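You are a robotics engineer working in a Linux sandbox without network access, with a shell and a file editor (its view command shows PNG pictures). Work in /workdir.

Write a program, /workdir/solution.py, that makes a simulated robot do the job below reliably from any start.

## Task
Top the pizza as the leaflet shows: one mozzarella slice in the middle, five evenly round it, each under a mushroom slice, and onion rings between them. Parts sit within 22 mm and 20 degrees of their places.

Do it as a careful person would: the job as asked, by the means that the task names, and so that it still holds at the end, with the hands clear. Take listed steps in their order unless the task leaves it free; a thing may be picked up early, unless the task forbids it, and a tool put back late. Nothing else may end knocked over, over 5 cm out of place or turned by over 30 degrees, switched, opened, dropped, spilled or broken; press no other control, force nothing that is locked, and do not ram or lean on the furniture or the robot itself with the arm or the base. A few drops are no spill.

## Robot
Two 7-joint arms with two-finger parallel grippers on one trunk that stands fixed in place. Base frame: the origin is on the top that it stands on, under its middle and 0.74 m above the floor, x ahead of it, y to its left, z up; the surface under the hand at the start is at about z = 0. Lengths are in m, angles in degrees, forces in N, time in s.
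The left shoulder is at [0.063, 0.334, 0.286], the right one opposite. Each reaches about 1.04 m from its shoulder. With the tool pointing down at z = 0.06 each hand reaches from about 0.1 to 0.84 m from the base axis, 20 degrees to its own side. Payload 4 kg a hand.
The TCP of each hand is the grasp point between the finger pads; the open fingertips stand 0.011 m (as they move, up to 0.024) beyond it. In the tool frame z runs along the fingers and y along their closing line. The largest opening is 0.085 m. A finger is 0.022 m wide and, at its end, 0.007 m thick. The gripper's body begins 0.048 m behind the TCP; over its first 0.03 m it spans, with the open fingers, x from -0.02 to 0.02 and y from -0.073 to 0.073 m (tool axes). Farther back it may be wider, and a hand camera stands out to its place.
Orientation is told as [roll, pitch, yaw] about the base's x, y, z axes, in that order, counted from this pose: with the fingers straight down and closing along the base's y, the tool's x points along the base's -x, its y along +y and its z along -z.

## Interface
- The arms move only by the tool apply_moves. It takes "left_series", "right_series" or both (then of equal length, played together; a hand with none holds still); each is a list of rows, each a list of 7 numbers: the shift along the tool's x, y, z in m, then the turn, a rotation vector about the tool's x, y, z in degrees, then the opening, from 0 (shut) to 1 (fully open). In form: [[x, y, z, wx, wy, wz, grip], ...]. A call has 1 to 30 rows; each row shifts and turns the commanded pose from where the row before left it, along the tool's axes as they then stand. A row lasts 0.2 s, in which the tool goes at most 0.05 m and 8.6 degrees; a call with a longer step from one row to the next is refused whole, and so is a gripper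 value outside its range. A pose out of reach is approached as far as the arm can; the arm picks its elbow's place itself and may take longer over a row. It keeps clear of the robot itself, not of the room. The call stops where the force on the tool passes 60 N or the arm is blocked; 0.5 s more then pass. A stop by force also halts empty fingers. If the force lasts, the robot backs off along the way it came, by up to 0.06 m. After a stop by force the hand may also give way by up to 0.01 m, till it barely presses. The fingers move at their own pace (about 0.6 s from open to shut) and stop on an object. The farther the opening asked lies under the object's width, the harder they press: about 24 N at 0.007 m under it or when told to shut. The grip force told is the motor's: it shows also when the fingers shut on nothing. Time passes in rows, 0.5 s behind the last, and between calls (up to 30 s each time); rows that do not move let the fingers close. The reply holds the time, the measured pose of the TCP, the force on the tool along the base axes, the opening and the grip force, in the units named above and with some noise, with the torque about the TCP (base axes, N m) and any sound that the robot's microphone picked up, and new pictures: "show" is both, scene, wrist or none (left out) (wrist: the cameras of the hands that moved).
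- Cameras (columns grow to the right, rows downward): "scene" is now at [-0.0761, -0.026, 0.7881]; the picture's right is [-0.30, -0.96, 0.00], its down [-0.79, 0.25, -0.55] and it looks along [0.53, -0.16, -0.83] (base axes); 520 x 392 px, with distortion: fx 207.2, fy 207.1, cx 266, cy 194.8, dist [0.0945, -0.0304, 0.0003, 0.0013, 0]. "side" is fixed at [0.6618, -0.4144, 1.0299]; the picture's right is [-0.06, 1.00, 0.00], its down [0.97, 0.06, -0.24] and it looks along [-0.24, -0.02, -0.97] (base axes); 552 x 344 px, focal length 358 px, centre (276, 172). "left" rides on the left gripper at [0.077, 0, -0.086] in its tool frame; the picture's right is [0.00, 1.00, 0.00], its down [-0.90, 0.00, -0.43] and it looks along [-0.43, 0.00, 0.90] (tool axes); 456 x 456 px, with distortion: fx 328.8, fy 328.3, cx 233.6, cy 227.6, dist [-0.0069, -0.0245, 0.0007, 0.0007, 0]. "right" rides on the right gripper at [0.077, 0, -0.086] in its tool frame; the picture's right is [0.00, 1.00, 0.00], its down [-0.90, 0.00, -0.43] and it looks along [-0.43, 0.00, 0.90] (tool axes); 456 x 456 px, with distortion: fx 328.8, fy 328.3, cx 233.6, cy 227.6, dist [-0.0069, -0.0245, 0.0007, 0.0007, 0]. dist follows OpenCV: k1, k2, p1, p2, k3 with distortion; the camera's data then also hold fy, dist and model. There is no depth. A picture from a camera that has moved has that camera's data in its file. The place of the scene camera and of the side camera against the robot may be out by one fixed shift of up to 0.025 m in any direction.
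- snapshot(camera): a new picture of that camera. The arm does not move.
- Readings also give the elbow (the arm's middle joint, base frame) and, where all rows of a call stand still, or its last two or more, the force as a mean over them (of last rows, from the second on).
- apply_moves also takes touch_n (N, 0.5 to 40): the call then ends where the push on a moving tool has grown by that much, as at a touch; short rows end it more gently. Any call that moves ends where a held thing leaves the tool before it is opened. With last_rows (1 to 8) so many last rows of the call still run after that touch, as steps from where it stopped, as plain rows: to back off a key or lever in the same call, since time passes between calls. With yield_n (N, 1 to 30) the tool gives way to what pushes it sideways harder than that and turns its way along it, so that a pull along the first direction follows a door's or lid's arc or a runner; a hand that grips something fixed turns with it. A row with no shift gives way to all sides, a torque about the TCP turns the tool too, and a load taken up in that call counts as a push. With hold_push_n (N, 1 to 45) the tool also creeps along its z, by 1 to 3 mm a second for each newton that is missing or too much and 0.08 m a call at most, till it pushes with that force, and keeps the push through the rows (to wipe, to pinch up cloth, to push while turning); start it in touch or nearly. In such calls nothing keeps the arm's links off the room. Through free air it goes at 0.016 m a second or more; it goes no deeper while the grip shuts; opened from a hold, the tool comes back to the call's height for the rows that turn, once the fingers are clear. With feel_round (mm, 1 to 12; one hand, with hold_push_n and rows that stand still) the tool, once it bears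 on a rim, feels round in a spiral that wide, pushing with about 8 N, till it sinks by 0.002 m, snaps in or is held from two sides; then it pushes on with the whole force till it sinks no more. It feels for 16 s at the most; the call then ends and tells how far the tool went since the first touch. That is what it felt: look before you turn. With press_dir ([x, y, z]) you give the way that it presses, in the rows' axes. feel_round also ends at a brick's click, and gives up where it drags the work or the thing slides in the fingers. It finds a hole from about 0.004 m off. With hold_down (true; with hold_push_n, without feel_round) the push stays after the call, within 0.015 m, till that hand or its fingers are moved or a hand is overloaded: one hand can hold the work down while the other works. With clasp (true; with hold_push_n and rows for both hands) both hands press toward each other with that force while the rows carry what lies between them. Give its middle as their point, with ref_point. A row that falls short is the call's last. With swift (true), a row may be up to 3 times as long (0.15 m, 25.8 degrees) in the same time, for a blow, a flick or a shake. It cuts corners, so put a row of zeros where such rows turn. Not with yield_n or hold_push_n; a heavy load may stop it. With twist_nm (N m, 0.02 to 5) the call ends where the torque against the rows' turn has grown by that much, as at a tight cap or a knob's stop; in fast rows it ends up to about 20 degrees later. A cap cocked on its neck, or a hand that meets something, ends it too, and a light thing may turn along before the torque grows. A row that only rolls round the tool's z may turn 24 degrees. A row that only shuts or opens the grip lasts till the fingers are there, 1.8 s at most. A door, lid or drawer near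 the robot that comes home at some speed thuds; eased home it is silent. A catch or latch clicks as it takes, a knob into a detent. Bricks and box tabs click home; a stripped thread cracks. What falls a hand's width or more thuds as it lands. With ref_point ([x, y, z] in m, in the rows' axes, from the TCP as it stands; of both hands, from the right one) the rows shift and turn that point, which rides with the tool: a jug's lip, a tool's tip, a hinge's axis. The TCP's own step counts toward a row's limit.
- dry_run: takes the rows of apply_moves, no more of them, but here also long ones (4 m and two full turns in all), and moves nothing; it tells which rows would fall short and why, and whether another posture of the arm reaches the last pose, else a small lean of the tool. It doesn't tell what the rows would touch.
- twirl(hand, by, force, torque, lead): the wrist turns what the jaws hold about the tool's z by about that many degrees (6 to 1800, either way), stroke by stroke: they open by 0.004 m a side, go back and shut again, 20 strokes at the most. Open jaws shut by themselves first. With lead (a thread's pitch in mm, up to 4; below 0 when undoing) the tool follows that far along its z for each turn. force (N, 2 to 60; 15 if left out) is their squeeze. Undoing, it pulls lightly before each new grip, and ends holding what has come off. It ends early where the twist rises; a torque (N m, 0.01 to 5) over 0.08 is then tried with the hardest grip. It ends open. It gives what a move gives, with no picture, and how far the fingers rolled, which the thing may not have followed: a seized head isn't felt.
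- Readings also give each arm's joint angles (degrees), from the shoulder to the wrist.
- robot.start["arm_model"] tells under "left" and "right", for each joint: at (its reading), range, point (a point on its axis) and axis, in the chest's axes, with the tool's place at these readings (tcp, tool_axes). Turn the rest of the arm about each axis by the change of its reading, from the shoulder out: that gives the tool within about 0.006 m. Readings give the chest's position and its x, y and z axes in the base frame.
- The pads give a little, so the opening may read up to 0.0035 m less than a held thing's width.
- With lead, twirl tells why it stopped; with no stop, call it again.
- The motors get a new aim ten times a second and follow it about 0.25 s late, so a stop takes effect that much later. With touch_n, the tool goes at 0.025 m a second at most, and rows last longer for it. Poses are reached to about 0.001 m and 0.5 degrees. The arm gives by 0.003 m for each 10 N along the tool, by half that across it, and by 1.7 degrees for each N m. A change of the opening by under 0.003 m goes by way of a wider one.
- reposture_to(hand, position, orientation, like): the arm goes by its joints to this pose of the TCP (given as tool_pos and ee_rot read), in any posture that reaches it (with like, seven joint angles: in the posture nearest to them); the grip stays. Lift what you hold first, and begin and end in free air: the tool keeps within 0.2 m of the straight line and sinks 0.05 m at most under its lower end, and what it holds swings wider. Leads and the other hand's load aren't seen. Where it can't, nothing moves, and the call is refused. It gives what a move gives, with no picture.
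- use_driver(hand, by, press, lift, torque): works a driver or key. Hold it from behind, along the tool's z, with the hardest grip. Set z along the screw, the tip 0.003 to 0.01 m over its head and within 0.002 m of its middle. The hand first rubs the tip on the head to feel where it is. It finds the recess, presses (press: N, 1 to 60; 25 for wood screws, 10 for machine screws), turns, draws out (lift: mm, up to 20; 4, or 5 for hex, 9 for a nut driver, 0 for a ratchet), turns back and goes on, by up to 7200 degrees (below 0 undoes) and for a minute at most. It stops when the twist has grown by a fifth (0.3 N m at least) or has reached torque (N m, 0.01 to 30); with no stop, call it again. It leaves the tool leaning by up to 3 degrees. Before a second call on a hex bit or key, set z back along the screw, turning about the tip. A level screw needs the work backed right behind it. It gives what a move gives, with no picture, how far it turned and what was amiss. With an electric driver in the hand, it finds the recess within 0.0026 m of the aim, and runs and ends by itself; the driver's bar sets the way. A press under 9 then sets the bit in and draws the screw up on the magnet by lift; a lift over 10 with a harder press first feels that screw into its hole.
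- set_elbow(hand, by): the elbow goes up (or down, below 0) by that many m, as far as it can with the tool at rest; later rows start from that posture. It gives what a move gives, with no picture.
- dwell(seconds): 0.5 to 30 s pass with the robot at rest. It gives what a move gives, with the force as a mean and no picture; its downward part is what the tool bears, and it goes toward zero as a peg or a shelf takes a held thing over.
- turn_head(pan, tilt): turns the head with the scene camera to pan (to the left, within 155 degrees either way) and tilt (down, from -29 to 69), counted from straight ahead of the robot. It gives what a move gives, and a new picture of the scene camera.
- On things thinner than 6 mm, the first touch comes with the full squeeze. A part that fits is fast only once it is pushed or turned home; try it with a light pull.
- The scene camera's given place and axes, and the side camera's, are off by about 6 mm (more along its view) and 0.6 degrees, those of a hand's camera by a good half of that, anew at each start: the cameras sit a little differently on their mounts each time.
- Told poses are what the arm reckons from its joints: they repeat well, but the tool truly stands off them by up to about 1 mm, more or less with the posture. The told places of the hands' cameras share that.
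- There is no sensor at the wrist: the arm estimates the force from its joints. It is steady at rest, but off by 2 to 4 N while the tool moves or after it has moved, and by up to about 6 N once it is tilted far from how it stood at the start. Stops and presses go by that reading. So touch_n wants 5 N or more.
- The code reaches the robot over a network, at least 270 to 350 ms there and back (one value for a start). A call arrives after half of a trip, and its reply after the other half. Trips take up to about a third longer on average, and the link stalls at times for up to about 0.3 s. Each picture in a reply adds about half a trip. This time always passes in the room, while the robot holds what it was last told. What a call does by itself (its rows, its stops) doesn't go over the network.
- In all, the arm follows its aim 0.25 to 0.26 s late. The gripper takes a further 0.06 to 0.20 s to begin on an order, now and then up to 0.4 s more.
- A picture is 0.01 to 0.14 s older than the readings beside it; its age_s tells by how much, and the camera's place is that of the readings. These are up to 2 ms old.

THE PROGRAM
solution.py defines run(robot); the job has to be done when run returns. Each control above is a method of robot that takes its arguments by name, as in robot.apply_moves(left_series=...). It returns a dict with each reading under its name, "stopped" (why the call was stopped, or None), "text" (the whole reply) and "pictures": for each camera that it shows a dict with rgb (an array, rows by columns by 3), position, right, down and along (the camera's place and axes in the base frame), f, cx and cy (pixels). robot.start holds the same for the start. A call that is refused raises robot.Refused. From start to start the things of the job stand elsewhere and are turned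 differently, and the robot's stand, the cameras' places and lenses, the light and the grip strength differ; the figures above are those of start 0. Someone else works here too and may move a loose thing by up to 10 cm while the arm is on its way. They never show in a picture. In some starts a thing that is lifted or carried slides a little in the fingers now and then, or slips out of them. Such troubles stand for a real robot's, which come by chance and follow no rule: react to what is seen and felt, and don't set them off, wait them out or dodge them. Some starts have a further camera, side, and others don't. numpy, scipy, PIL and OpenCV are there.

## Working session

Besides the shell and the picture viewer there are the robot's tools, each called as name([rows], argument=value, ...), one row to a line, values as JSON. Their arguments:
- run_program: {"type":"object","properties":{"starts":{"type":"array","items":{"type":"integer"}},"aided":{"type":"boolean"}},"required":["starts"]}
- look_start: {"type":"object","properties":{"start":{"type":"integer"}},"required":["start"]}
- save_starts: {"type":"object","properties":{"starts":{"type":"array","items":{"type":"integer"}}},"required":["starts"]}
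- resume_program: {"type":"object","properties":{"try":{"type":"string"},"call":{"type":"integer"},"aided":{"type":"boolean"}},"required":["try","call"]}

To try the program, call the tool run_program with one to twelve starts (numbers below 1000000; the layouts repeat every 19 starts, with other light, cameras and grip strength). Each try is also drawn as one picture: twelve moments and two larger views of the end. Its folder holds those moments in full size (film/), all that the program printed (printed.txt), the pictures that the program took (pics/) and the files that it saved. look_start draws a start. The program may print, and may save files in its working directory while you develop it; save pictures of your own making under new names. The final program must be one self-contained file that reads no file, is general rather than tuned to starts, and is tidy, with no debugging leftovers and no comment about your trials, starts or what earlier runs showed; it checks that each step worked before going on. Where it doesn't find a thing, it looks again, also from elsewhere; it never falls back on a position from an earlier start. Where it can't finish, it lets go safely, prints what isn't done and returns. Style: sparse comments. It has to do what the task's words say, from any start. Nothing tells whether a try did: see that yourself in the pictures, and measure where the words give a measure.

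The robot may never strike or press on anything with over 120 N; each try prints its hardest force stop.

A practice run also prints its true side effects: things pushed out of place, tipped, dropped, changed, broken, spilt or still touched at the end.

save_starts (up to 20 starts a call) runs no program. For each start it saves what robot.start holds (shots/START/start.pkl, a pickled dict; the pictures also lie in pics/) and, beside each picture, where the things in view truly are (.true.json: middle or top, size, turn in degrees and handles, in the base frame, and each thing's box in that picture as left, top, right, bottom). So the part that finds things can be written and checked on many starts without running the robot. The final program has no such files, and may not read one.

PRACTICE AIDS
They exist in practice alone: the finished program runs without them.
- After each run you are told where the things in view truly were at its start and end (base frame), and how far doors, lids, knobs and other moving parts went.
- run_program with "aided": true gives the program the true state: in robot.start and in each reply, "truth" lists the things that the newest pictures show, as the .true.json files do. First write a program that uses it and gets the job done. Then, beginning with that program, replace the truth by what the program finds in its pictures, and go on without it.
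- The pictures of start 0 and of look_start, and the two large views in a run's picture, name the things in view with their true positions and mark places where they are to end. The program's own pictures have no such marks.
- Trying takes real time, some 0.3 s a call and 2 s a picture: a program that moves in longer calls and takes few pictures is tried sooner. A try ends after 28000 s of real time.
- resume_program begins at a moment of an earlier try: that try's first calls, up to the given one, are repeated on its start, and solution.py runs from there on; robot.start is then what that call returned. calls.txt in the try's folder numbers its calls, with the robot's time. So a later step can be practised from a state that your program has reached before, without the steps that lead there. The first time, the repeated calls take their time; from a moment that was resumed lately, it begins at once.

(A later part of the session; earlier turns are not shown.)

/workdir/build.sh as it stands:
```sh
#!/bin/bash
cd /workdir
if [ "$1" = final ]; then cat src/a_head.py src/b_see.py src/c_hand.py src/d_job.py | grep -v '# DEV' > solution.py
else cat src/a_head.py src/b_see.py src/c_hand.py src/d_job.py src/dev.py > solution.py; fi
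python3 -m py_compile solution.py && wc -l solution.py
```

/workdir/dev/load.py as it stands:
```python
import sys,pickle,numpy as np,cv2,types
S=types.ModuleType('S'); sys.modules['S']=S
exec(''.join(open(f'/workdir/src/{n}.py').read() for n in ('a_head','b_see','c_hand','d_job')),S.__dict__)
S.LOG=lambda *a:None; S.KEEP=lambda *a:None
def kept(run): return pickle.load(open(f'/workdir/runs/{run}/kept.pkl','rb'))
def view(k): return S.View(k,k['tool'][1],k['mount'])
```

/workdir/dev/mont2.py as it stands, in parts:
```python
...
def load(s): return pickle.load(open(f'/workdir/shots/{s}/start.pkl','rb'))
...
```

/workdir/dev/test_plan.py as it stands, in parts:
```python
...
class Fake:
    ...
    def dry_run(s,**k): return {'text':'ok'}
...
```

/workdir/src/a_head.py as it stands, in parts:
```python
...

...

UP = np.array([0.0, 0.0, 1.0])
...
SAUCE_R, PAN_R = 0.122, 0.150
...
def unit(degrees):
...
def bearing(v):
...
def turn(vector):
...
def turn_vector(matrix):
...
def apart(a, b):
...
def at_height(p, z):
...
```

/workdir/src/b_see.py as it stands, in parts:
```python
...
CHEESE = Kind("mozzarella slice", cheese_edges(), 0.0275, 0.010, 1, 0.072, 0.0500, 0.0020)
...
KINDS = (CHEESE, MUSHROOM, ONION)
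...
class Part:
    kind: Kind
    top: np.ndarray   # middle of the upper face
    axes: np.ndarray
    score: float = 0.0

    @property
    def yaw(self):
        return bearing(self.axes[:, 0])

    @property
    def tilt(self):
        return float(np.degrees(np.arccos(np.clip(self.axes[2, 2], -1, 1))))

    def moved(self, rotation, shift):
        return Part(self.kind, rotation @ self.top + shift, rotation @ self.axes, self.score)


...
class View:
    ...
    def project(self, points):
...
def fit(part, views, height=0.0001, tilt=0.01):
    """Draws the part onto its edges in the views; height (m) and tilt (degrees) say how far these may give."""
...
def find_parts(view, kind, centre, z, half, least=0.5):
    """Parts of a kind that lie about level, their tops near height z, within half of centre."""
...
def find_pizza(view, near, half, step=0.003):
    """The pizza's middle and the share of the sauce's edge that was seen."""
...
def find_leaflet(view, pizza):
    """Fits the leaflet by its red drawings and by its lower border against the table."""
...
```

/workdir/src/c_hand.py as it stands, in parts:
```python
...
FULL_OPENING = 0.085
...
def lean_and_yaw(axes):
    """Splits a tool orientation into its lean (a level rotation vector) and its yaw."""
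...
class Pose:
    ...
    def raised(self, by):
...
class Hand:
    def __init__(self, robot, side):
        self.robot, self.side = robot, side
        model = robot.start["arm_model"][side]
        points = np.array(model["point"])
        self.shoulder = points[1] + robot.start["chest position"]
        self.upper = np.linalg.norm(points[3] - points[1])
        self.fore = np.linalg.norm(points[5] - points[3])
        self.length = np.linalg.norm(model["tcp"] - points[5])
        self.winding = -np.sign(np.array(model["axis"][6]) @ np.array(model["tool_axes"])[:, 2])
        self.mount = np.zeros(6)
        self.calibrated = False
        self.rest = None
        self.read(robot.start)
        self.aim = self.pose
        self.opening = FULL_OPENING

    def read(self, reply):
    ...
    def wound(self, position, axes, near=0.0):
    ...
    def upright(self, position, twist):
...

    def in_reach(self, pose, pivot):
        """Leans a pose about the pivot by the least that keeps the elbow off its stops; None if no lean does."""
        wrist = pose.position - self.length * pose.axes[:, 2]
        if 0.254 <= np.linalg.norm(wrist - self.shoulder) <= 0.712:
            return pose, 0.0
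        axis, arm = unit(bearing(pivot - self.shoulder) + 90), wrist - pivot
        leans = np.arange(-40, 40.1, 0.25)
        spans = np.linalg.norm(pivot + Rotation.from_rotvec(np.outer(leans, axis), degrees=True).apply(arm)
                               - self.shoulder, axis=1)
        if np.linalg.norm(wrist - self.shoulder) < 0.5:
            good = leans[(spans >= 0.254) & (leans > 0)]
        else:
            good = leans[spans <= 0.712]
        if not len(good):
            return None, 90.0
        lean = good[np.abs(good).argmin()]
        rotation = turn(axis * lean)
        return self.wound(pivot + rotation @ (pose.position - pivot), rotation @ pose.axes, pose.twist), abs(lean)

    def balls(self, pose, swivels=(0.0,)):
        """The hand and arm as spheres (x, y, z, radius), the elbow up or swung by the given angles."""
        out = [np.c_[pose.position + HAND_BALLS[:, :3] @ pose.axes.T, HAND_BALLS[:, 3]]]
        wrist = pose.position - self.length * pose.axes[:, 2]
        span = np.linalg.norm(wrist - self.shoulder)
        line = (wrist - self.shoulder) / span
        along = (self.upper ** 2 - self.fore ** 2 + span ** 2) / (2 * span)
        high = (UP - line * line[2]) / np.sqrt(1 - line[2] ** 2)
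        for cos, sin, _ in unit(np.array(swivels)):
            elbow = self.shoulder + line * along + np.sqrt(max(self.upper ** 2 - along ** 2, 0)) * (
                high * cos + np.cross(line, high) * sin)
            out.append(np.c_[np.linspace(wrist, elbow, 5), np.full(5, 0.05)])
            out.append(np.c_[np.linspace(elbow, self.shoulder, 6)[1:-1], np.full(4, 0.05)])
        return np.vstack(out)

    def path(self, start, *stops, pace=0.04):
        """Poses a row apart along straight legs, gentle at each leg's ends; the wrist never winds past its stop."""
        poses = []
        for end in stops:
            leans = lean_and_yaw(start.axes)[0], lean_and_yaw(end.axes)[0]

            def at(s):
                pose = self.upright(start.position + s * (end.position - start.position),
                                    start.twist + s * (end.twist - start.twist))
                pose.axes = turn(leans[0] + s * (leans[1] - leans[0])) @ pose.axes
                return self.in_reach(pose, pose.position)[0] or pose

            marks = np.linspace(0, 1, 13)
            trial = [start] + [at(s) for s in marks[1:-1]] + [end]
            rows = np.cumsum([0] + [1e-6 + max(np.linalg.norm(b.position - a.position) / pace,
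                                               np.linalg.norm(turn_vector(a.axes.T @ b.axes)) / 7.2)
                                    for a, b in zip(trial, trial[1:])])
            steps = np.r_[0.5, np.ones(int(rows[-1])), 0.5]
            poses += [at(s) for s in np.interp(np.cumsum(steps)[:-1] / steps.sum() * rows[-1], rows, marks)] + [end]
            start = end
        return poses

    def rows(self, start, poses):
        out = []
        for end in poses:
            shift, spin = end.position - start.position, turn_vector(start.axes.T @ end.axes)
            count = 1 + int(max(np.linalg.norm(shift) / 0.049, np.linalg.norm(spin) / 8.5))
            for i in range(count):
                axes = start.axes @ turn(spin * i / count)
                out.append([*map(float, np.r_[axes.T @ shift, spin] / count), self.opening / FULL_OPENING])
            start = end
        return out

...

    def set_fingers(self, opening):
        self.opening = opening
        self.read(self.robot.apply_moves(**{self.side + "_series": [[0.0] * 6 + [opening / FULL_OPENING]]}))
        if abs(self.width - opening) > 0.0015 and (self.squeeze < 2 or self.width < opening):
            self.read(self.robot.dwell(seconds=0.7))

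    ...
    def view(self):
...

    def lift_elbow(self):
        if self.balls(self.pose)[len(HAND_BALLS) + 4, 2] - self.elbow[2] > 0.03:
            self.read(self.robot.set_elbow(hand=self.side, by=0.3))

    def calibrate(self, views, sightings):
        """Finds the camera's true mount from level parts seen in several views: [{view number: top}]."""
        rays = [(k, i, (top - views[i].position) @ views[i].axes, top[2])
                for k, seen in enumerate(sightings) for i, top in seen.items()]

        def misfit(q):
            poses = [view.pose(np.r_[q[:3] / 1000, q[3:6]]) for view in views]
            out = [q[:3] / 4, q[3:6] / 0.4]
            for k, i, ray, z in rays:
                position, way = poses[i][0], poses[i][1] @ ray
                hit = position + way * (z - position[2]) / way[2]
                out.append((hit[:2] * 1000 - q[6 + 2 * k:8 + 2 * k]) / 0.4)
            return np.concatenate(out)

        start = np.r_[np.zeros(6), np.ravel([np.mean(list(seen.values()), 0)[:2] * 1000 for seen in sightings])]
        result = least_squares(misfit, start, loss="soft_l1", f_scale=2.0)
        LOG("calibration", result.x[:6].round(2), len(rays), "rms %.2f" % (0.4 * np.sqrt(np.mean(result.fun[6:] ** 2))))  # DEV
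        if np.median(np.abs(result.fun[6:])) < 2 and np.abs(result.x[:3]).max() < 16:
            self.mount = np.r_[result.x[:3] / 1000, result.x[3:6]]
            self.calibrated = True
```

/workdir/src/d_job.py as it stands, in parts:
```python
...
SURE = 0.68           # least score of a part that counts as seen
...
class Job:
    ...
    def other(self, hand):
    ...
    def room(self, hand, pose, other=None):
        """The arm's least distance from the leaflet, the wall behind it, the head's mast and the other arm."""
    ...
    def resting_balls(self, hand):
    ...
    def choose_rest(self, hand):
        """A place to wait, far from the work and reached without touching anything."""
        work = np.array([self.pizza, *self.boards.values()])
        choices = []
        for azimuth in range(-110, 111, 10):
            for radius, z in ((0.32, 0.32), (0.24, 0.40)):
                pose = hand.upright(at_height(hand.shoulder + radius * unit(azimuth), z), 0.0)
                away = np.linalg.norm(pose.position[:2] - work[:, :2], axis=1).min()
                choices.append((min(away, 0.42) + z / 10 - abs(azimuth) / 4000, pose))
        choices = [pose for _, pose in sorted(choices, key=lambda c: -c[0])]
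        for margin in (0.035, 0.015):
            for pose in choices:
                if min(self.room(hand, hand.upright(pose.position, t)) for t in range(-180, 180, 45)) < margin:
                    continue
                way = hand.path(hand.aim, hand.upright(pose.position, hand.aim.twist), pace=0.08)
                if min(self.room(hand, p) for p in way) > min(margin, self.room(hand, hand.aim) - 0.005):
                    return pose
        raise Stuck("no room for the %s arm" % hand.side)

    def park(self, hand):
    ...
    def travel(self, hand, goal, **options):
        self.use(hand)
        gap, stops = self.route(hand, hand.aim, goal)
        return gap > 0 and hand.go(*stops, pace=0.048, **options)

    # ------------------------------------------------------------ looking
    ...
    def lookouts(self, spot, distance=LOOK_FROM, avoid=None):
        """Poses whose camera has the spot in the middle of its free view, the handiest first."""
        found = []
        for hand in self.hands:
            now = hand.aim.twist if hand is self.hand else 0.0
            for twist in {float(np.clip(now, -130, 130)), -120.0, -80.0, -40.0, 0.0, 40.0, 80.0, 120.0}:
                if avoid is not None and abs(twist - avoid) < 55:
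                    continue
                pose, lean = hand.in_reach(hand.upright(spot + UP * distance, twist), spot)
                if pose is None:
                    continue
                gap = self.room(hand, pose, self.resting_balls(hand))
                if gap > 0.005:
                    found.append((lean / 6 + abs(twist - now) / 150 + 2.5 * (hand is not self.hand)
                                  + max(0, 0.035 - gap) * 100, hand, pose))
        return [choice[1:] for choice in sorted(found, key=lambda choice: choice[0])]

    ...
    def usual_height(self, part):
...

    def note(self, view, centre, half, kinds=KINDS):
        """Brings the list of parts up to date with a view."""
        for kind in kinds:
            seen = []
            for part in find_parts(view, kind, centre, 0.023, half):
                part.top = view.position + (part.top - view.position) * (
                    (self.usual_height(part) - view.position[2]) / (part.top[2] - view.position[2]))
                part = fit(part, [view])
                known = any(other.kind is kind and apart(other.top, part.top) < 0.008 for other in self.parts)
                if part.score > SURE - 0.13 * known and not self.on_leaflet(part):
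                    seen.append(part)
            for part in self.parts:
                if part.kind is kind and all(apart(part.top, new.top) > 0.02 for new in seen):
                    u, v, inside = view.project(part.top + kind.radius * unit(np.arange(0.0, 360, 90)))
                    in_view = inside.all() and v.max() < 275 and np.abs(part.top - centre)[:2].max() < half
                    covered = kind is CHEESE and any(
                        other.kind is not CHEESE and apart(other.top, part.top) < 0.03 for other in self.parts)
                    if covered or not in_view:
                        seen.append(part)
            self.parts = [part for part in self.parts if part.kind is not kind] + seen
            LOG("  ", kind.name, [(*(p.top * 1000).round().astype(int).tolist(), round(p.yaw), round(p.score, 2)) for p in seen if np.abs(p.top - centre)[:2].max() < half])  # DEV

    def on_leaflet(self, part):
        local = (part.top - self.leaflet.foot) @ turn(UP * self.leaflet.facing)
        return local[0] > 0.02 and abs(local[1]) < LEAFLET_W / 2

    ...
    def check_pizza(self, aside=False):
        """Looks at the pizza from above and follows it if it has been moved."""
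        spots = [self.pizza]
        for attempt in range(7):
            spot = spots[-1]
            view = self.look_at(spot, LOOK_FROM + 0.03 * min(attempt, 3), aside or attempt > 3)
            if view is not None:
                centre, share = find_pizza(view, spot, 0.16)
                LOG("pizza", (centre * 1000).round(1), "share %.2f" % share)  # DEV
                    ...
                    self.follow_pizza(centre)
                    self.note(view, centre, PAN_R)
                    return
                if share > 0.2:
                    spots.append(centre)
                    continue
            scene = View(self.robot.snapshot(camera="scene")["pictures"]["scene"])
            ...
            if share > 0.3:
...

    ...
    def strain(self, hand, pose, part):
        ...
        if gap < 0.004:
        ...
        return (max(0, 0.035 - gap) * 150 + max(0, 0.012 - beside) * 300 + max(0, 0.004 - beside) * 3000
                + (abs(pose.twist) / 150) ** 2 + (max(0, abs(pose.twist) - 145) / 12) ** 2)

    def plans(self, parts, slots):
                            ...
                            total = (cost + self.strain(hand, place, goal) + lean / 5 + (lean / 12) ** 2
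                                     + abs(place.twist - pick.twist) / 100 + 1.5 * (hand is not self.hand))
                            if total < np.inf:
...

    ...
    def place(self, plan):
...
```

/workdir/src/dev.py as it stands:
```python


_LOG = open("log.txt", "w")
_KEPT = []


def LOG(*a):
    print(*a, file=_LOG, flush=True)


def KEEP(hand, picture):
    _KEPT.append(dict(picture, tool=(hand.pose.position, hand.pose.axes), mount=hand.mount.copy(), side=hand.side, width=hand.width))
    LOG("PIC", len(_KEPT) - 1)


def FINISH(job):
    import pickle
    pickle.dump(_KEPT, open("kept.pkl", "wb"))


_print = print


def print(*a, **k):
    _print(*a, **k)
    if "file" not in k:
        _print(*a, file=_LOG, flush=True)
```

```bash
cd /workdir && cat > /tmp/t.py <<'E'
import sys,json,glob; sys.path.insert(0,'/workdir/dev')
from load import *
for s in range(19):
    st=pickle.load(open(f'/workdir/shots/{s}/start.pkl','rb'))
    v=S.View(st['pictures']['scene']); p,sh=S.find_pizza(v,[.3,0],.7,.004); L,l=S.find_leaflet(v,p)
    T=json.load(open(glob.glob(f'/workdir/shots/{s}/pics/*scene*.true.json')[0]))
    T=T if isinstance(T,list) else T.get('things',T)
    u=S.unit(L.facing)
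    def mean(n): 
        a=np.array([t.get('middle') for t in T if n in t['name']]); return a.mean(0)[:2].round(2)
    sl=np.array([.063,.334,0]); sr=np.array([.06,-.334,0])
    print(s,'facing %.0f'%L.facing,'pizza',p[:2].round(2),'cheese',mean('mozz'),'mush',mean('mush'),'onion',mean('onion'),'wall-L %.2f wall-R %.2f'%((L.foot-sl)@u+.23,(L.foot-sr)@u+.23),'side' in st['pictures'], st['left_tool_pos'],st['right_tool_pos'])
E
python3 /tmp/t.py; cat dev/test_plan.py
```

```text
import pickle,json,time,sys,os
os.chdir('/tmp')
exec(open('/workdir/solution.py').read())
class Fake:
    class Refused(Exception): pass
    def __init__(s,d): s.start=d
    def dry_run(s,**k): return {'text':'ok'}
for s in map(int,sys.argv[1:]):
    d=pickle.load(open(f'/workdir/shots/{s}/start.pkl','rb'))
    T=json.load(open(f'/workdir/shots/{s}/pics/000_scene.true.json'))['things']
    on=[np.array(t['centre']) for t in T if t['name'].startswith('onion')]
    T.append(dict(name='onion ring',centre=on[3]+on[1]-on[0],yaw=0))
    j=Job(Fake(d));t0=time.time();j.find_workplace()
    e=at_height(T[0]['centre']-j.pizza,0);j.pizza=j.pizza+e;j.leaflet.foot+=e
    for h in j.hands: h.rest=j.choose_rest(h)
    print(s,'tw',[round(h.aim.twist) for h in j.hands],'rest',[h.rest.position.round(2).tolist() for h in j.hands],'boards',[(b+e)[:2].round(2).tolist() for b in j.boards.values()][:2])
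    for h in j.hands: h.aim=h.rest
    j.parts=[Part(k,at_height(t['centre'],BOARD_Z+k.thick),turn(UP*t['yaw'])) for k in KINDS for t in T if t['name']==k.name]
    def use(h):
        if j.hand and j.hand is not h: j.hand.aim=j.hand.rest
        j.hand=h
    j.use=use;out=[]
    while j.open_slots():
        sl=j.open_slots();p=j.choose(j.loose(sl[0].kind),sl)
        if p is None: out.append('NONE');break
        out.append('%s%.0f(%.0f,%.0f)'%(p.hand.side[0],p.cost,np.linalg.norm(lean_and_yaw(p.pick.axes)[0]),np.linalg.norm(lean_and_yaw(p.place.axes)[0])))
        if sl[0].kind is ONION: out[-1]+='a%.0f'%wrap(bearing(p.place.axes[:,1])-j.phase-p.slot.angle)
        j.parts.remove(p.part);j.parts.append(j.target(p.slot));p.hand.aim=p.place.raised(0.15)
    print('   ',' '.join(out).replace('(0,0)',''),'%.0fs'%(time.time()-t0))Traceback (most recent call last):
  File "/tmp/t.py", line 12, in <module>
    print(s,'facing %.0f'%L.facing,'pizza',p[:2].round(2),'cheese',mean('mozz'),'mush',mean('mush'),'onion',mean('onion'),'wall-L %.2f wall-R %.2f'%((L.foot-sl)@u+.23,(L.foot-sr)@u+.23),'side' in st['pictures'], st['left_tool_pos'],st['right_tool_pos'])
                                                                   ~~~~^^^^^^^^
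  File "/tmp/t.py", line 10, in mean
    a=np.array([t.get('middle') for t in T if n in t['name']]); return a.mean(0)[:2].round(2)
                                                                       ~~~~~~^^^
    ret = umr_sum(arr, axis, dtype, out, keepdims, where=where)
TypeError: unsupported operand type(s) for +: 'NoneType' and 'NoneType'
```

```bash
cd /workdir && python3 - <<'E'
import pickle,numpy as np,cv2
from PIL import Image
ims=[]
for s in (0,1,2,9,13,16):
    st=pickle.load(open(f'shots/{s}/start.pkl','rb'))
    im=cv2.resize(np.ascontiguousarray(st['pictures']['scene']['rgb']),(520,392)); cv2.putText(im,str(s),(5,20),0,0.7,(0,255,255),2); ims.append(im)
Image.fromarray(np.vstack([np.hstack(ims[:3]),np.hstack(ims[3:])])).save('/tmp/sheet.png')
E
```

```text
(no output)
```

View /tmp/sheet.png

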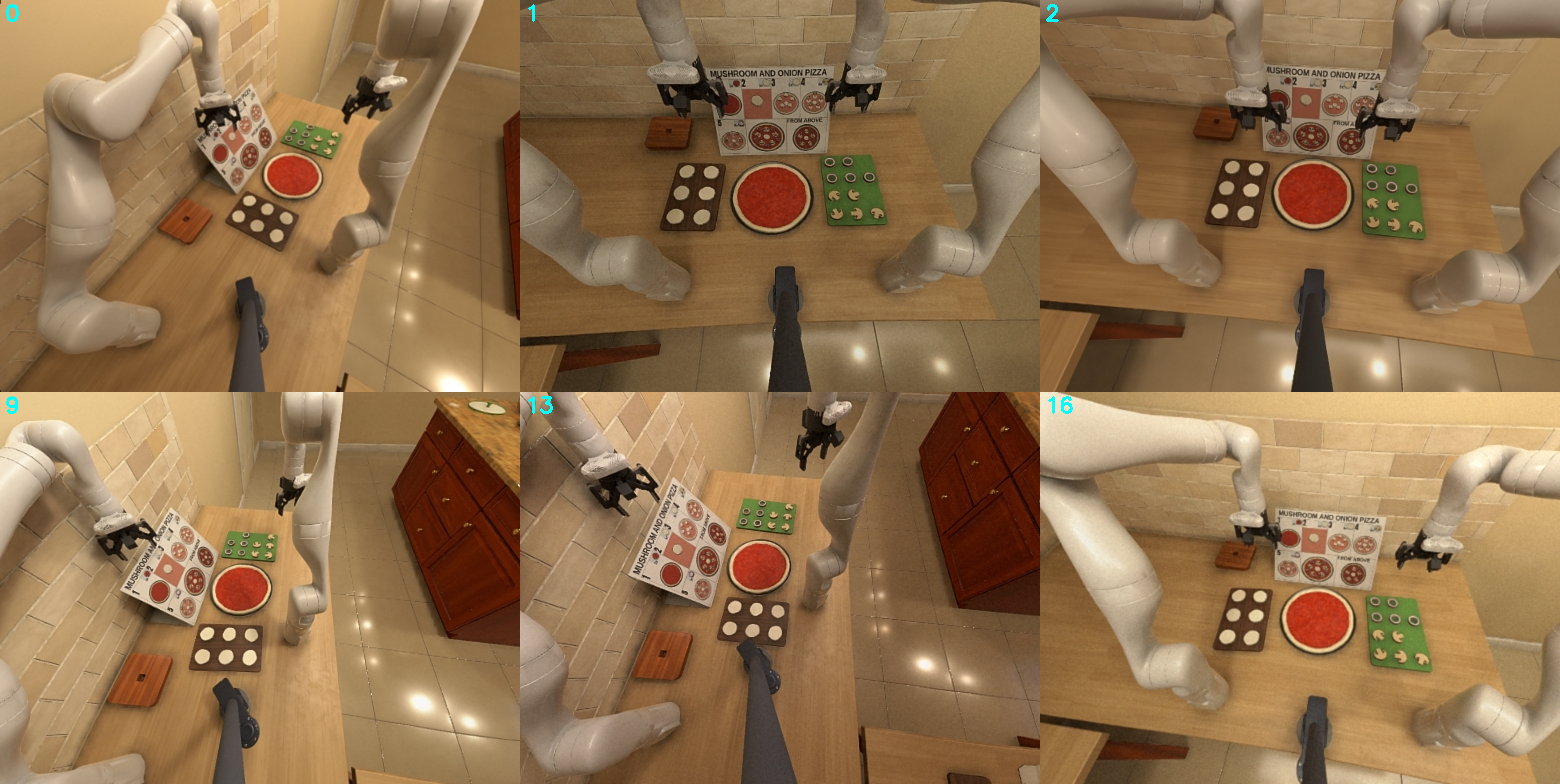

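```bash
cd /workdir && sed -i "s/t.get('middle')/t['centre']/" /tmp/t.py && python3 /tmp/t.py
```

```text
0 facing 45 pizza [ 0.5  -0.34] cheese [ 0.3  -0.13] mush [ 0.63 -0.58] onion [ 0.72 -0.48] wall-L 0.25 wall-R 0.72 True [0.5406, -0.0532, 0.3] [0.4462, -0.5397, 0.3076]
1 facing -0 pizza [0.34 0.04] cheese [0.36 0.31] mush [ 0.29 -0.24] onion [ 0.42 -0.23] wall-L 0.70 wall-R 0.70 True [0.414, 0.1999, 0.3329] [0.5044, -0.2023, 0.255]
2 facing -0 pizza [0.36 0.03] cheese [0.34 0.29] mush [ 0.29 -0.23] onion [ 0.43 -0.23] wall-L 0.70 wall-R 0.70 True [0.4207, 0.1855, 0.2591] [0.435, -0.1485, 0.2423]
3 facing 45 pizza [ 0.38 -0.24] cheese [ 0.22 -0.05] mush [ 0.55 -0.49] onion [ 0.64 -0.4 ] wall-L 0.22 wall-R 0.70 True [0.3756, -0.0153, 0.2624] [0.4361, -0.5108, 0.237]
4 facing 44 pizza [ 0.42 -0.26] cheese [ 0.21 -0.08] mush [ 0.55 -0.49] onion [ 0.64 -0.4 ] wall-L 0.24 wall-R 0.71 True [0.3753, -0.02, 0.2555] [0.4433, -0.608, 0.3089]
5 facing 45 pizza [ 0.43 -0.23] cheese [ 0.24 -0.03] mush [ 0.58 -0.46] onion [ 0.68 -0.36] wall-L 0.27 wall-R 0.75 True [0.3745, -0.0373, 0.3371] [0.4691, -0.5183, 0.3307]
6 facing -1 pizza [0.37 0.04] cheese [0.35 0.31] mush [ 0.29 -0.25] onion [ 0.43 -0.25] wall-L 0.72 wall-R 0.72 True [0.4376, 0.1397, 0.2997] [0.4764, -0.262, 0.2935]
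7 facing -1 pizza [0.34 0.02] cheese [0.35 0.31] mush [ 0.29 -0.24] onion [ 0.42 -0.23] wall-L 0.71 wall-R 0.70 True [0.4364, 0.1449, 0.3421] [0.4253, -0.1751, 0.2682]
8 facing -1 pizza [0.35 0.02] cheese [0.36 0.3 ] mush [ 0.29 -0.24] onion [ 0.42 -0.23] wall-L 0.71 wall-R 0.70 True [0.4298, 0.1636, 0.3412] [0.5072, -0.1955, 0.2504]
9 facing 45 pizza [ 0.38 -0.28] cheese [ 0.19 -0.08] mush [ 0.51 -0.53] onion [ 0.61 -0.43] wall-L 0.19 wall-R 0.66 True [0.543, -0.0183, 0.2965] [0.4611, -0.6283, 0.2364]
10 facing 45 pizza [ 0.39 -0.18] cheese [0.22 0.02] mush [ 0.56 -0.43] onion [ 0.65 -0.33] wall-L 0.28 wall-R 0.75 True [0.5432, -0.0029, 0.2825] [0.4092, -0.3575, 0.332]
11 facing 45 pizza [ 0.41 -0.21] cheese [ 0.25 -0.02] mush [ 0.59 -0.46] onion [ 0.69 -0.38] wall-L 0.28 wall-R 0.76 True [0.4592, 0.0201, 0.236] [0.4182, -0.563, 0.2676]
12 facing -0 pizza [0.35 0.03] cheese [0.37 0.31] mush [ 0.29 -0.26] onion [ 0.42 -0.25] wall-L 0.69 wall-R 0.69 True [0.4299, 0.1631, 0.3312] [0.4789, -0.256, 0.2541]
13 facing 46 pizza [ 0.34 -0.25] cheese [ 0.14 -0.08] mush [ 0.49 -0.5 ] onion [ 0.58 -0.41] wall-L 0.18 wall-R 0.66 True [0.5434, -0.0115, 0.3372] [0.3661, -0.5509, 0.3466]
14 facing 44 pizza [ 0.4  -0.25] cheese [ 0.22 -0.05] mush [ 0.55 -0.49] onion [ 0.64 -0.4 ] wall-L 0.23 wall-R 0.70 True [0.3687, -0.0707, 0.3458] [0.4442, -0.5724, 0.2599]
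15 facing 0 pizza [0.34 0.03] cheese [0.34 0.31] mush [ 0.29 -0.24] onion [ 0.42 -0.23] wall-L 0.69 wall-R 0.70 True [0.4388, 0.1379, 0.2941] [0.4952, -0.224, 0.3037]
16 facing 1 pizza [0.35 0.04] cheese [0.34 0.31] mush [ 0.29 -0.25] onion [ 0.42 -0.24] wall-L 0.67 wall-R 0.69 True [0.4842, 0.246, 0.2588] [0.4745, -0.2651, 0.238]
17 facing 1 pizza [0.34 0.02] cheese [0.36 0.31] mush [ 0.29 -0.25] onion [ 0.42 -0.25] wall-L 0.69 wall-R 0.70 True [0.4303, 0.1615, 0.3305] [0.4223, -0.1826, 0.3232]
18 facing -0 pizza [0.33 0.03] cheese [0.38 0.3 ] mush [ 0.29 -0.24] onion [ 0.42 -0.23] wall-L 0.69 wall-R 0.69 True [0.5057, 0.199, 0.2563] [0.4947, -0.2248, 0.3133]
```

```bash
cd /workdir && python3 - <<'E'
import re
def sub(path, old, new, count=1):
    s=open(path).read()
    assert s.count(old)>=1, (path, old[:60])
    open(path,'w').write(s.replace(old,new) if count==0 else s.replace(old,new,count))
H='src/c_hand.py'; J='src/d_job.py'; A='src/a_head.py'
s=open(H).read()
a=s.index('    def in_reach('); b=s.index('    def balls(')
s=s[:a]+'''    def easy(self, wrists, outward):
        """Whether the elbow keeps off its stops and the upper arm leans outward, away from its dead point."""
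        line = wrists - self.shoulder
        span = np.linalg.norm(line, axis=-1)
        spread = np.arccos(np.clip((self.upper ** 2 + span ** 2 - self.fore ** 2) / (2 * self.upper * span), -1, 1))
        return (span > 0.254) & (span < 0.712) & (np.degrees(np.arctan2(line[..., 2], line @ outward) + spread) < 82)

    def in_reach(self, pose, pivot):
        """Leans a pose about the pivot by the least that makes it easy for the arm; None if no lean does."""
        wrist, azimuth = pose.position - self.length * pose.axes[:, 2], bearing(pivot - self.shoulder)
        if self.easy(wrist, unit(azimuth)):
            return pose, 0.0
        leans = np.arange(-40, 40.1, 0.25)
        turns = Rotation.from_rotvec(np.outer(leans, unit(azimuth + 90)), degrees=True)
        good = leans[self.easy(pivot + turns.apply(wrist - pivot), unit(azimuth))]
        if not len(good):
            return None, 90.0
        lean = good[np.abs(good).argmin()]
        rotation = turn(unit(azimuth + 90) * lean)
        return self.wound(pivot + rotation @ (pose.position - pivot), rotation @ pose.axes, pose.twist), abs(lean)

    def eased(self, pose):
        return self.in_reach(pose, pose.position)[0] or pose

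    def span(self, pose):
        return np.linalg.norm(pose.position - self.length * pose.axes[:, 2] - self.shoulder)

'''+s[b:]
a=s.index('    def path('); b=s.index('            marks = np.linspace(0, 1, 13)')
s=s[:a]+'''    def between(self, start, end, share):
        """A pose on the way, which bends round the shoulder; the wrist never winds past its stop."""
        def mixed(measure):
            return (1 - share) * measure(start) + share * measure(end)

        point = mixed(lambda p: p.position)
        radius = max(apart(point, self.shoulder), min(0.3, *(apart(p.position, self.shoulder) for p in (start, end))))
        azimuth = mixed(lambda p: bearing(p.position - self.shoulder))
        pose = self.upright(at_height(self.shoulder + radius * unit(azimuth), point[2]), mixed(lambda p: p.twist))
        pose.axes = turn(mixed(lambda p: lean_and_yaw(p.axes)[0])) @ pose.axes
        return self.eased(pose)

    def path(self, start, *stops, pace=0.04):
        """Poses a row apart through the stops, gentle at each leg's ends."""
        poses = []
        for end in stops:
'''+s[b:]
s=s.replace('[at(s) for s in marks[1:-1]]','[self.between(start, end, s) for s in marks[1:-1]]')
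s=s.replace('''            poses += [at(s) for s in np.interp(np.cumsum(steps)[:-1] / steps.sum() * rows[-1], rows, marks)] + [end]
''','''            shares = np.interp(np.cumsum(steps)[:-1] / steps.sum() * rows[-1], rows, marks)
            poses += [self.between(start, end, s) for s in shares] + [end]
''')
a=s.index('    def rows('); b=s.index('    def set_fingers(')
s=s[:a]+'''    def row(self, start, end):
        shift, spin = start.axes.T @ (end.position - start.position), turn_vector(start.axes.T @ end.axes)
        return [*map(float, np.r_[shift, spin]), self.opening / FULL_OPENING]

    def can_follow(self, poses):
        picked = poses[::-1][::1 + len(poses) // 30][::-1]
        try:
            reply = self.robot.dry_run(**{self.side + "_series": list(map(self.row, [self.pose] + picked, picked))})
        except self.robot.Refused:
            return True
        LOG("dry run:", reply["text"][-130:])  # DEV
        return "fall short" not in reply["text"]

    def go(self, *stops, pace=0.04, opening=None, look=False, **options):
        """Moves through the stops and tells whether it arrived."""
        if opening is not None and abs(opening - self.opening) > 0.004:
            self.opening = opening
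        poses = self.path(self.pose, *stops, pace=pace)
        poses += poses[-1:] * look
        while poses:
            last, rows = self.pose, []
            while poses and len(rows) < 30:
                shift, spin = poses[0].position - last.position, turn_vector(last.axes.T @ poses[0].axes)
                share = 1 / np.ceil(max(np.linalg.norm(shift) / 0.049, np.linalg.norm(spin) / 8.5, 1))
                step = poses.pop(0) if share == 1 else Pose(last.position + share * shift, last.axes @ turn(share * spin), 0)
                rows.append(self.row(last, step))
                last = step
            extra = {"show": "wrist"} if look and not poses else {}
            self.read(self.robot.apply_moves(**{self.side + "_series": rows}, **extra, **options))
            miss = np.linalg.norm(self.pose.position - last.position), np.linalg.norm(turn_vector(self.pose.axes.T @ last.axes))
            LOG(self.side, "at", (last.position * 1000).round(), "tw %.0f" % last.twist, "miss", ((self.pose.position - last.position) * 1000).round(1), "%.1f" % miss[1], "q", np.round(self.reply[self.side + "_joint angles"]).astype(int), "sw %.0f" % self.swivel(), "t", self.reply["clock"], self.reply["stopped"] or "")  # DEV
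            if self.reply["stopped"] or miss[0] > 0.008 or miss[1] > 3:
                LOG("FAILED MOVE", self.reply["text"][-300:].replace("\\n", " "))  # DEV
                return False
        return True

'''+s[b:]
a=s.index('    def lift_elbow('); b=s.index('    def calibrate(')
s=s[:a]+'''    def swivel(self):
        """The angle by which the elbow is swung aside from its highest place."""
        line = self.pose.position - self.length * self.pose.axes[:, 2] - self.shoulder
        out, high = np.cross(line, self.elbow - self.shoulder), np.cross(line, UP)
        return np.degrees(np.arccos(np.clip(out @ high / np.linalg.norm(out) / np.linalg.norm(high), -1, 1)))

    def lift_elbow(self):
        if self.swivel() > 10:
            self.read(self.robot.set_elbow(hand=self.side, by=0.3))
            LOG("elbow", np.round(self.reply[self.side + "_joint angles"]).astype(int), "sw %.0f" % self.swivel(), self.reply["clock"])  # DEV

'''+s[b:]
s=s.replace('        self.aim = self.pose\n','')
open(H,'w').write(s)

s=open(J).read()
s=s.replace('.aim','.pose')
s=re.sub(r'hand\.in_reach\((\w+), \1\.position\)\[0\] or \1', r'hand.eased(\1)', s)
s=s.replace('''for azimuth in range(-110, 111, 10):
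            for radius, z in ((0.32, 0.32), (0.24, 0.40)):
                pose = hand.upright(at_height(hand.shoulder + radius * unit(azimuth), z), 0.0)
''','''for azimuth in range(-100, 101, 5):
            for radius, z in ((0.30, 0.26), (0.38, 0.26), (0.45, 0.42)):
                pose = hand.eased(hand.upright(at_height(hand.shoulder + radius * unit(azimuth), z), 0.0))
''')
s=s.replace('''if min(self.room(hand, hand.upright(pose.position, t)) for t in range(-180, 180, 45)) < margin:
                    continue
                way = hand.path(hand.pose, hand.upright(pose.position, hand.pose.twist), pace=0.08)
''','''if min(self.room(hand, hand.eased(hand.upright(pose.position, t))) for t in range(-180, 180, 45)) < margin:
                    continue
                way = hand.path(hand.pose, hand.eased(hand.upright(pose.position, hand.pose.twist)), pace=0.08)
''')
s=s.replace('''        above = hand.pose.raised(max(0.0, 0.2 - hand.pose.position[2]))
        above = hand.eased(above)
        hand.go(above, hand.upright(hand.rest.position, hand.pose.twist), hand.rest, pace=0.048)
''','''        above = hand.eased(hand.pose.raised(max(0.0, 0.2 - hand.pose.position[2])))
        hand.go(above, hand.eased(hand.upright(hand.rest.position, hand.pose.twist)), hand.rest, pace=0.048)
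''')
s=s.replace('''        for hand in self.hands:
            self.park(hand)
''','''        for hand in self.hands:
            hand.lift_elbow()
            self.park(hand)
''')
s=s.replace('''        return gap > 0 and hand.go(*stops, pace=0.048, **options)
''','''        return gap > 0 and hand.can_follow(hand.path(hand.pose, *stops)) and hand.go(*stops, pace=0.048, **options)
''')
s=s.replace('''                if pose is None:
                    continue
                gap = self.room(hand, pose, self.resting_balls(hand))
                if gap > 0.005:
                    found.append((lean / 6''','''                if pose is None or apart(pose.position, hand.shoulder) < 0.2:
                    continue
                gap = self.room(hand, pose, self.resting_balls(hand))
                if gap > 0.005:
                    found.append((lean / 8 + max(0, hand.span(pose) - 0.62) * 30''')
s=s.replace('''+ (abs(pose.twist) / 150) ** 2 + (max(0, abs(pose.twist) - 145) / 12) ** 2)''','''+ (abs(pose.twist) / 150) ** 2 + (max(0, abs(pose.twist) - 145) / 12) ** 2
                + max(0, hand.span(pose) - 0.62) * 30)''')
s=s.replace("+ 1.5 * (hand is not self.hand))","+ 2.5 * (hand is not self.hand))")
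a=s.index('    def note('); b=s.index('    def on_leaflet(')
s=s[:a]+'''    def covered(self, part):
        return part.kind is CHEESE and any(
            other.kind is not CHEESE and apart(other.top, part.top) < 0.03 for other in self.parts)

    def note(self, view, centre, half):
        """Brings the list of parts up to date with a view; a part is given up only when missed twice."""
        for kind in KINDS:
            seen = []
            for part in find_parts(view, kind, centre, 0.023, half):
                part.top = view.position + (part.top - view.position) * (
                    (self.usual_height(part) - view.position[2]) / (part.top[2] - view.position[2]))
                part = fit(part, [view])
                if part.score > (0.8 if self.covered(part) else SURE) and not self.on_leaflet(part):
                    seen.append(part)
            for part in self.parts:
                if part.kind is kind and all(apart(part.top, new.top) > 0.02 for new in seen):
                    u, v, inside = view.project(part.top + kind.radius * unit(np.arange(0.0, 360, 90)))
                    in_view = inside.all() and v.max() < 275 and np.abs(part.top - centre)[:2].max() < half
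                    if in_view and not self.covered(part):
                        part.misses = 0 if fit(part, [view]).score > 0.6 else part.misses + 1
                        LOG("   MISSED", kind.name, (part.top * 1000).round(), part.misses)  # DEV
                    if part.misses < 2:
                        seen.append(part)
            self.parts = [part for part in self.parts if part.kind is not kind] + seen
            LOG("  ", kind.name, [(*(p.top * 1000).round().astype(int).tolist(), round(p.yaw), round(p.score, 2)) for p in seen if np.abs(p.top - centre)[:2].max() < half])  # DEV

'''+s[b:]
s=s.replace('''                    self.note(view, centre, PAN_R)
                    return
''','''                    self.note(view, centre, PAN_R)
                    if attempt > 4 or not any(part.misses for part in filter(self.on_pizza, self.parts)):
                        return
                    aside = True
''')
s=s.replace('''                if share > 0.2:
                    spots.append(centre)''','''                if share > 0.2:
                    spots.append(centre)''')
open(J,'w').write(s)
sub(A,'''    score: float = 0.0
''','''    score: float = 0.0
    misses: int = 0
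''')
sub('src/dev.py','side=hand.side, width=hand.width)','side=hand.side, width=hand.width, truth=hand.reply.get("truth"))')
E
sed -i 's/\.aim/.pose/g' dev/test_plan.py; ./build.sh && python3 dev/test_plan.py 0 3 5 6 9 10 11 13 16 18
```

```text
1228 solution.py
0 tw [-141, -152] rest [[0.31, 0.16, 0.26], [0.28, -0.73, 0.42]] boards [[0.3, -0.13], [0.67, -0.55]]
    r3 r1 r1 r2 r2(2,2) r3(4,4) r0 r1 r1 r1 r2 r2a0 r4a-180 r4a-180 r5(1,1)a-0 r7(5,5)a-180 6s
3 tw [-132, -155] rest [[0.31, 0.16, 0.26], [0.28, -0.73, 0.42]] boards [[0.22, -0.06], [0.61, -0.44]]
    r3 r1 r2 r2 r3(3,3) l4 r3 r0 r0 r1 r1 r2a0 r2a-180 r2a-180 r2a-180 r3a0 7s
5 tw [-130, -156] rest [[0.45, 0.11, 0.42], [0.29, -0.73, 0.42]] boards [[0.25, -0.03], [0.62, -0.43]]
    r3 r1 r1 r2 r2 r2 r0 r0 r0 r1 r1 r2a-180 r2a0 r3a-180 r3a-180 r3a0 8s
6 tw [-152, 170] rest [[0.25, 0.74, 0.42], [0.35, -0.68, 0.42]] boards [[0.35, 0.31], [0.36, -0.26]]
    l3 l1 l1 l2 l4(7,7) l5(9,9) l0 l1 l1 l1 l2 l2a0 l4a-180 l4a0 r4a0 r2a-180 9s
9 tw [-144, -144] rest [[0.38, 0.02, 0.42], [0.25, -0.74, 0.42]] boards [[0.19, -0.09], [0.59, -0.47]]
    r3 r1 r1 r2 r4(6,6) r6(11,11) r0 r0 r0 r1 r1 r2a0 r2a-180 r2a-180 r2a0 r2a-180 7s
10 tw [-145, 185] rest [[0.45, 0.11, 0.42], [0.32, -0.7, 0.42]] boards [[0.23, 0.02], [0.62, -0.38]]
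    r3 r1 r2 r2 r2 r4 r0 r0 r0 r1 r1 r2a0 r2a-180 r2a0 r2a-180 r3a0 7s
11 tw [-142, -148] rest [[0.45, 0.11, 0.42], [0.32, -0.7, 0.42]] boards [[0.25, -0.02], [0.66, -0.41]]
    r3 r1 r1 r1 r2 r2 r0 r0 r0 r1 r1 r2a0 r2a-180 r3a-180 r4a0 r4a-180 9s
13 tw [-144, -145] rest [[0.38, 0.02, 0.42], [0.25, -0.74, 0.42]] boards [[0.14, -0.08], [0.56, -0.45]]
    r3 r2 r2 r3(0,6) r7(15,15) r8(5,5) r0 r0 r1 r1 r1(0,5) r2a0 r2a-180 r3(0,3)a180 r3a-0 r4(0,7)a0 5s
16 tw [-168, 171] rest [[0.25, 0.74, 0.42], [0.35, -0.68, 0.42]] boards [[0.33, 0.31], [0.36, -0.26]]
    l3 l1 l1 l2 r4 r5 r0 r1(2,2) r1 l3 l3 l2a180 l3a0 l4a0 r4a-0 r2a-180 6s
18 tw [-163, 166] rest [[0.28, 0.72, 0.42], [0.35, -0.68, 0.42]] boards [[0.38, 0.3], [0.36, -0.25]]
    l3 l1 l2 l2(1,1) l2 l4(4,4) l0 l1 l1 l1 l2 l2a0 l3a0 l4a-180 r4a-0 r2a-180 7sTraceback (most recent call last):
  File "<stdin>", line 197, in <module>
  File "<stdin>", line 4, in sub
AssertionError: ('src/a_head.py', '    score: float = 0.0\n')
```

```bash
cd /workdir && grep -n "score: float" src/*.py; sed -i 's/^    score: float = 0.0$/    score: float = 0.0\n    misses: int = 0/' src/b_see.py; sed -i 's/side=hand.side, width=hand.width)/side=hand.side, width=hand.width, truth=hand.reply.get("truth"))/' src/dev.py; ./build.sh; grep -n "misses" solution.py
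cat > dev/check.py <<'E'
"""usage: check.py  < pasted lines   or check.py RUN (reads runs/RUN/printed.txt if it holds the truth)"""
E
tail -5 runs/010_start6/printed.txt | cut -c1-300; ls runs/010_start6/pics | head; ls runs/010_start6/film
```

```text
src/b_see.py:57:    score: float = 0.0
1229 solution.py
106:    misses: int = 0
820:                        part.misses = 0 if fit(part, [view]).score > 0.6 else part.misses + 1
821:                        LOG("   MISSED", kind.name, (part.top * 1000).round(), part.misses)  # DEV
822:                    if part.misses < 2:
876:                    if attempt > 4 or not any(part.misses for part in filter(self.on_pizza, self.parts)):
dry run: right hand would fall short: row 4, 5, 6, 7, 8, 9, 10, 11, 12, 13, 14, 15, 16, 17, 18, 19, 20, 21, 22 (row 4: the arm would meet the robot's body; short by 0.036 m and 33.0 degrees; another posture of the arm reaches the last pose)
dry run: right hand would fall short: row 4, 5, 6, 7, 8, 9, 10, 11, 12, 13, 14, 15, 16, 17, 18, 19, 20, 21, 22, 23 (row 4: the arm would meet the robot's body; short by 0.009 m and 6.0 degrees; another posture of the arm reaches the last pose)
dry run: right hand would fall short: row 5, 6, 7, 8, 9, 10, 11, 12, 13, 14, 15, 16, 17, 18, 19, 20, 21, 22, 23 (row 5: the arm would meet the robot's body; short by 0.036 m and 35.0 degrees; another posture of the arm reaches the last pose)
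dry run: right hand would fall short: row 6, 7, 8 (row 6: the arm would meet the robot's body; short by 0.015 m and 18.0 degrees; another posture of the arm reaches the last pose)
Not finished: no further mozzarella slice was found
000_left.json
000_left.png
000_right.json
000_right.png
000_scene.json
000_scene.png
000_side.json
000_side.png
008_left.json
008_left.png
00_0s.png
01_27s.png
02_47s.png
03_73s.png
04_91s.png
05_113s.png
06_134s.png
07_162s.png
08_198s.png
09_253s.png
10_301s.png
11_355s.png
```

run_program(starts=[6,13], aided=true)

```text
start 6: the program ran to its end; ended at 441 s after 201 calls; force stops 0; side effects: none; picture: runs/011_start6/film.png
truly, at the start (base frame, m): pizza base middle [0.354, 0.031, 0.008], turned -93.0 degrees; mozzarella slice middle [0.258, 0.354, 0.017], turned 108.0 degrees; mozzarella slice middle [0.256, 0.266, 0.017], turned 175.0 degrees; mozzarella slice middle [0.348, 0.352, 0.017], turned -118.0 degrees; mozzarella slice middle [0.346, 0.264, 0.017], turned -51.0 degrees; mozzarella slice middle [0.438, 0.349, 0.017], turned 16.0 degrees; mozzarella slice middle [0.435, 0.261, 0.017], turned 83.0 degrees; mushroom slice middle [0.265, -0.19, 0.017], turned 109.0 degrees; mushroom slice middle [0.263, -0.258, 0.017], turned 176.0 degrees; mushroom slice middle [0.261, -0.326, 0.017], turned -117.0 degrees; mushroom slice middle [0.336, -0.193, 0.017], turned -50.0 degrees; mushroom slice middle [0.335, -0.261, 0.017], turned 17.0 degrees; onion ring middle [0.409, -0.194, 0.017], turned 109.0 degrees; onion ring middle [0.407, -0.262, 0.017], turned 176.0 degrees; onion ring middle [0.405, -0.33, 0.017], turned -117.0 degrees; onion ring middle [0.481, -0.196, 0.017], turned -50.0 degrees
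truly, at the end (base frame, m): pizza base middle [0.354, 0.031, 0.008], turned -93.0 degrees; mozzarella slice middle [0.292, -0.011, 0.015], turned -92.0 degrees; mozzarella slice middle [0.377, 0.101, 0.015], turned -91.0 degrees; mozzarella slice middle [0.374, -0.042, 0.015], turned 63.0 degrees; mozzarella slice middle [0.353, 0.03, 0.015], turned -96.0 degrees; mozzarella slice middle [0.429, 0.028, 0.015], turned -90.0 degrees; mozzarella slice middle [0.292, 0.073, 0.015], turned -89.0 degrees; mushroom slice middle [0.293, -0.011, 0.024], turned 125.0 degrees; mushroom slice middle [0.375, -0.039, 0.024], turned -163.0 degrees; mushroom slice middle [0.429, 0.029, 0.024], turned -91.0 degrees; mushroom slice middle [0.378, 0.102, 0.024], turned -19.0 degrees; mushroom slice middle [0.294, 0.076, 0.024], turned 53.0 degrees; onion ring middle [0.433, 0.084, 0.015], turned 131.0 degrees; onion ring middle [0.323, -0.062, 0.015], turned -169.0 degrees; onion ring middle [0.26, 0.03, 0.015], turned -57.0 degrees; onion ring middle [0.431, -0.027, 0.015], turned -40.0 degrees
The pizza is topped.

start 13: the program ran to its end; ended at 449 s after 202 calls; force stops 0; side effects: none; picture: runs/011_start13/film.png
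truly, at the start (base frame, m): pizza base middle [0.336, -0.249, 0.008], turned -46.0 degrees; mozzarella slice middle [0.043, -0.113, 0.017], turned 155.0 degrees; mozzarella slice middle [0.105, -0.176, 0.017], turned -138.0 degrees; mozzarella slice middle [0.107, -0.05, 0.017], turned -71.0 degrees; mozzarella slice middle [0.169, -0.113, 0.017], turned -4.0 degrees; mozzarella slice middle [0.171, 0.013, 0.017], turned 63.0 degrees; mozzarella slice middle [0.233, -0.049, 0.017], turned 130.0 degrees; mushroom slice middle [0.428, -0.482, 0.017], turned 153.0 degrees; mushroom slice middle [0.474, -0.532, 0.017], turned -140.0 degrees; mushroom slice middle [0.52, -0.583, 0.017], turned -73.0 degrees; mushroom slice middle [0.481, -0.434, 0.017], turned -6.0 degrees; mushroom slice middle [0.528, -0.484, 0.017], turned 61.0 degrees; onion ring middle [0.534, -0.385, 0.017], turned 153.0 degrees; onion ring middle [0.58, -0.435, 0.017], turned -140.0 degrees; onion ring middle [0.626, -0.485, 0.017], turned -73.0 degrees; onion ring middle [0.587, -0.336, 0.017], turned -6.0 degrees
truly, at the end (base frame, m): pizza base middle [0.336, -0.249, 0.008], turned -46.0 degrees; mozzarella slice middle [0.325, -0.324, 0.015], turned -46.0 degrees; mozzarella slice middle [0.259, -0.264, 0.015], turned -42.0 degrees; mozzarella slice middle [0.301, -0.182, 0.015], turned -47.0 degrees; mozzarella slice middle [0.388, -0.194, 0.015], turned -41.0 degrees; mozzarella slice middle [0.338, -0.25, 0.015], turned -42.0 degrees; mozzarella slice middle [0.404, -0.283, 0.015], turned -44.0 degrees; mushroom slice middle [0.325, -0.324, 0.024], turned 172.0 degrees; mushroom slice middle [0.403, -0.283, 0.024], turned -117.0 degrees; mushroom slice middle [0.388, -0.195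, 0.024], turned -45.0 degrees; mushroom slice middle [0.301, -0.182, 0.024], turned 27.0 degrees; mushroom slice middle [0.262, -0.262, 0.024], turned 99.0 degrees; onion ring middle [0.267, -0.318, 0.015], turned 137.0 degrees; onion ring middle [0.431, -0.235, 0.015], turned -54.0 degrees; onion ring middle [0.38, -0.335, 0.015], turned -55.0 degrees; onion ring middle [0.351, -0.154, 0.015], turned 20.0 degrees
the onion ring is no longer where it was
The pizza is topped.
```

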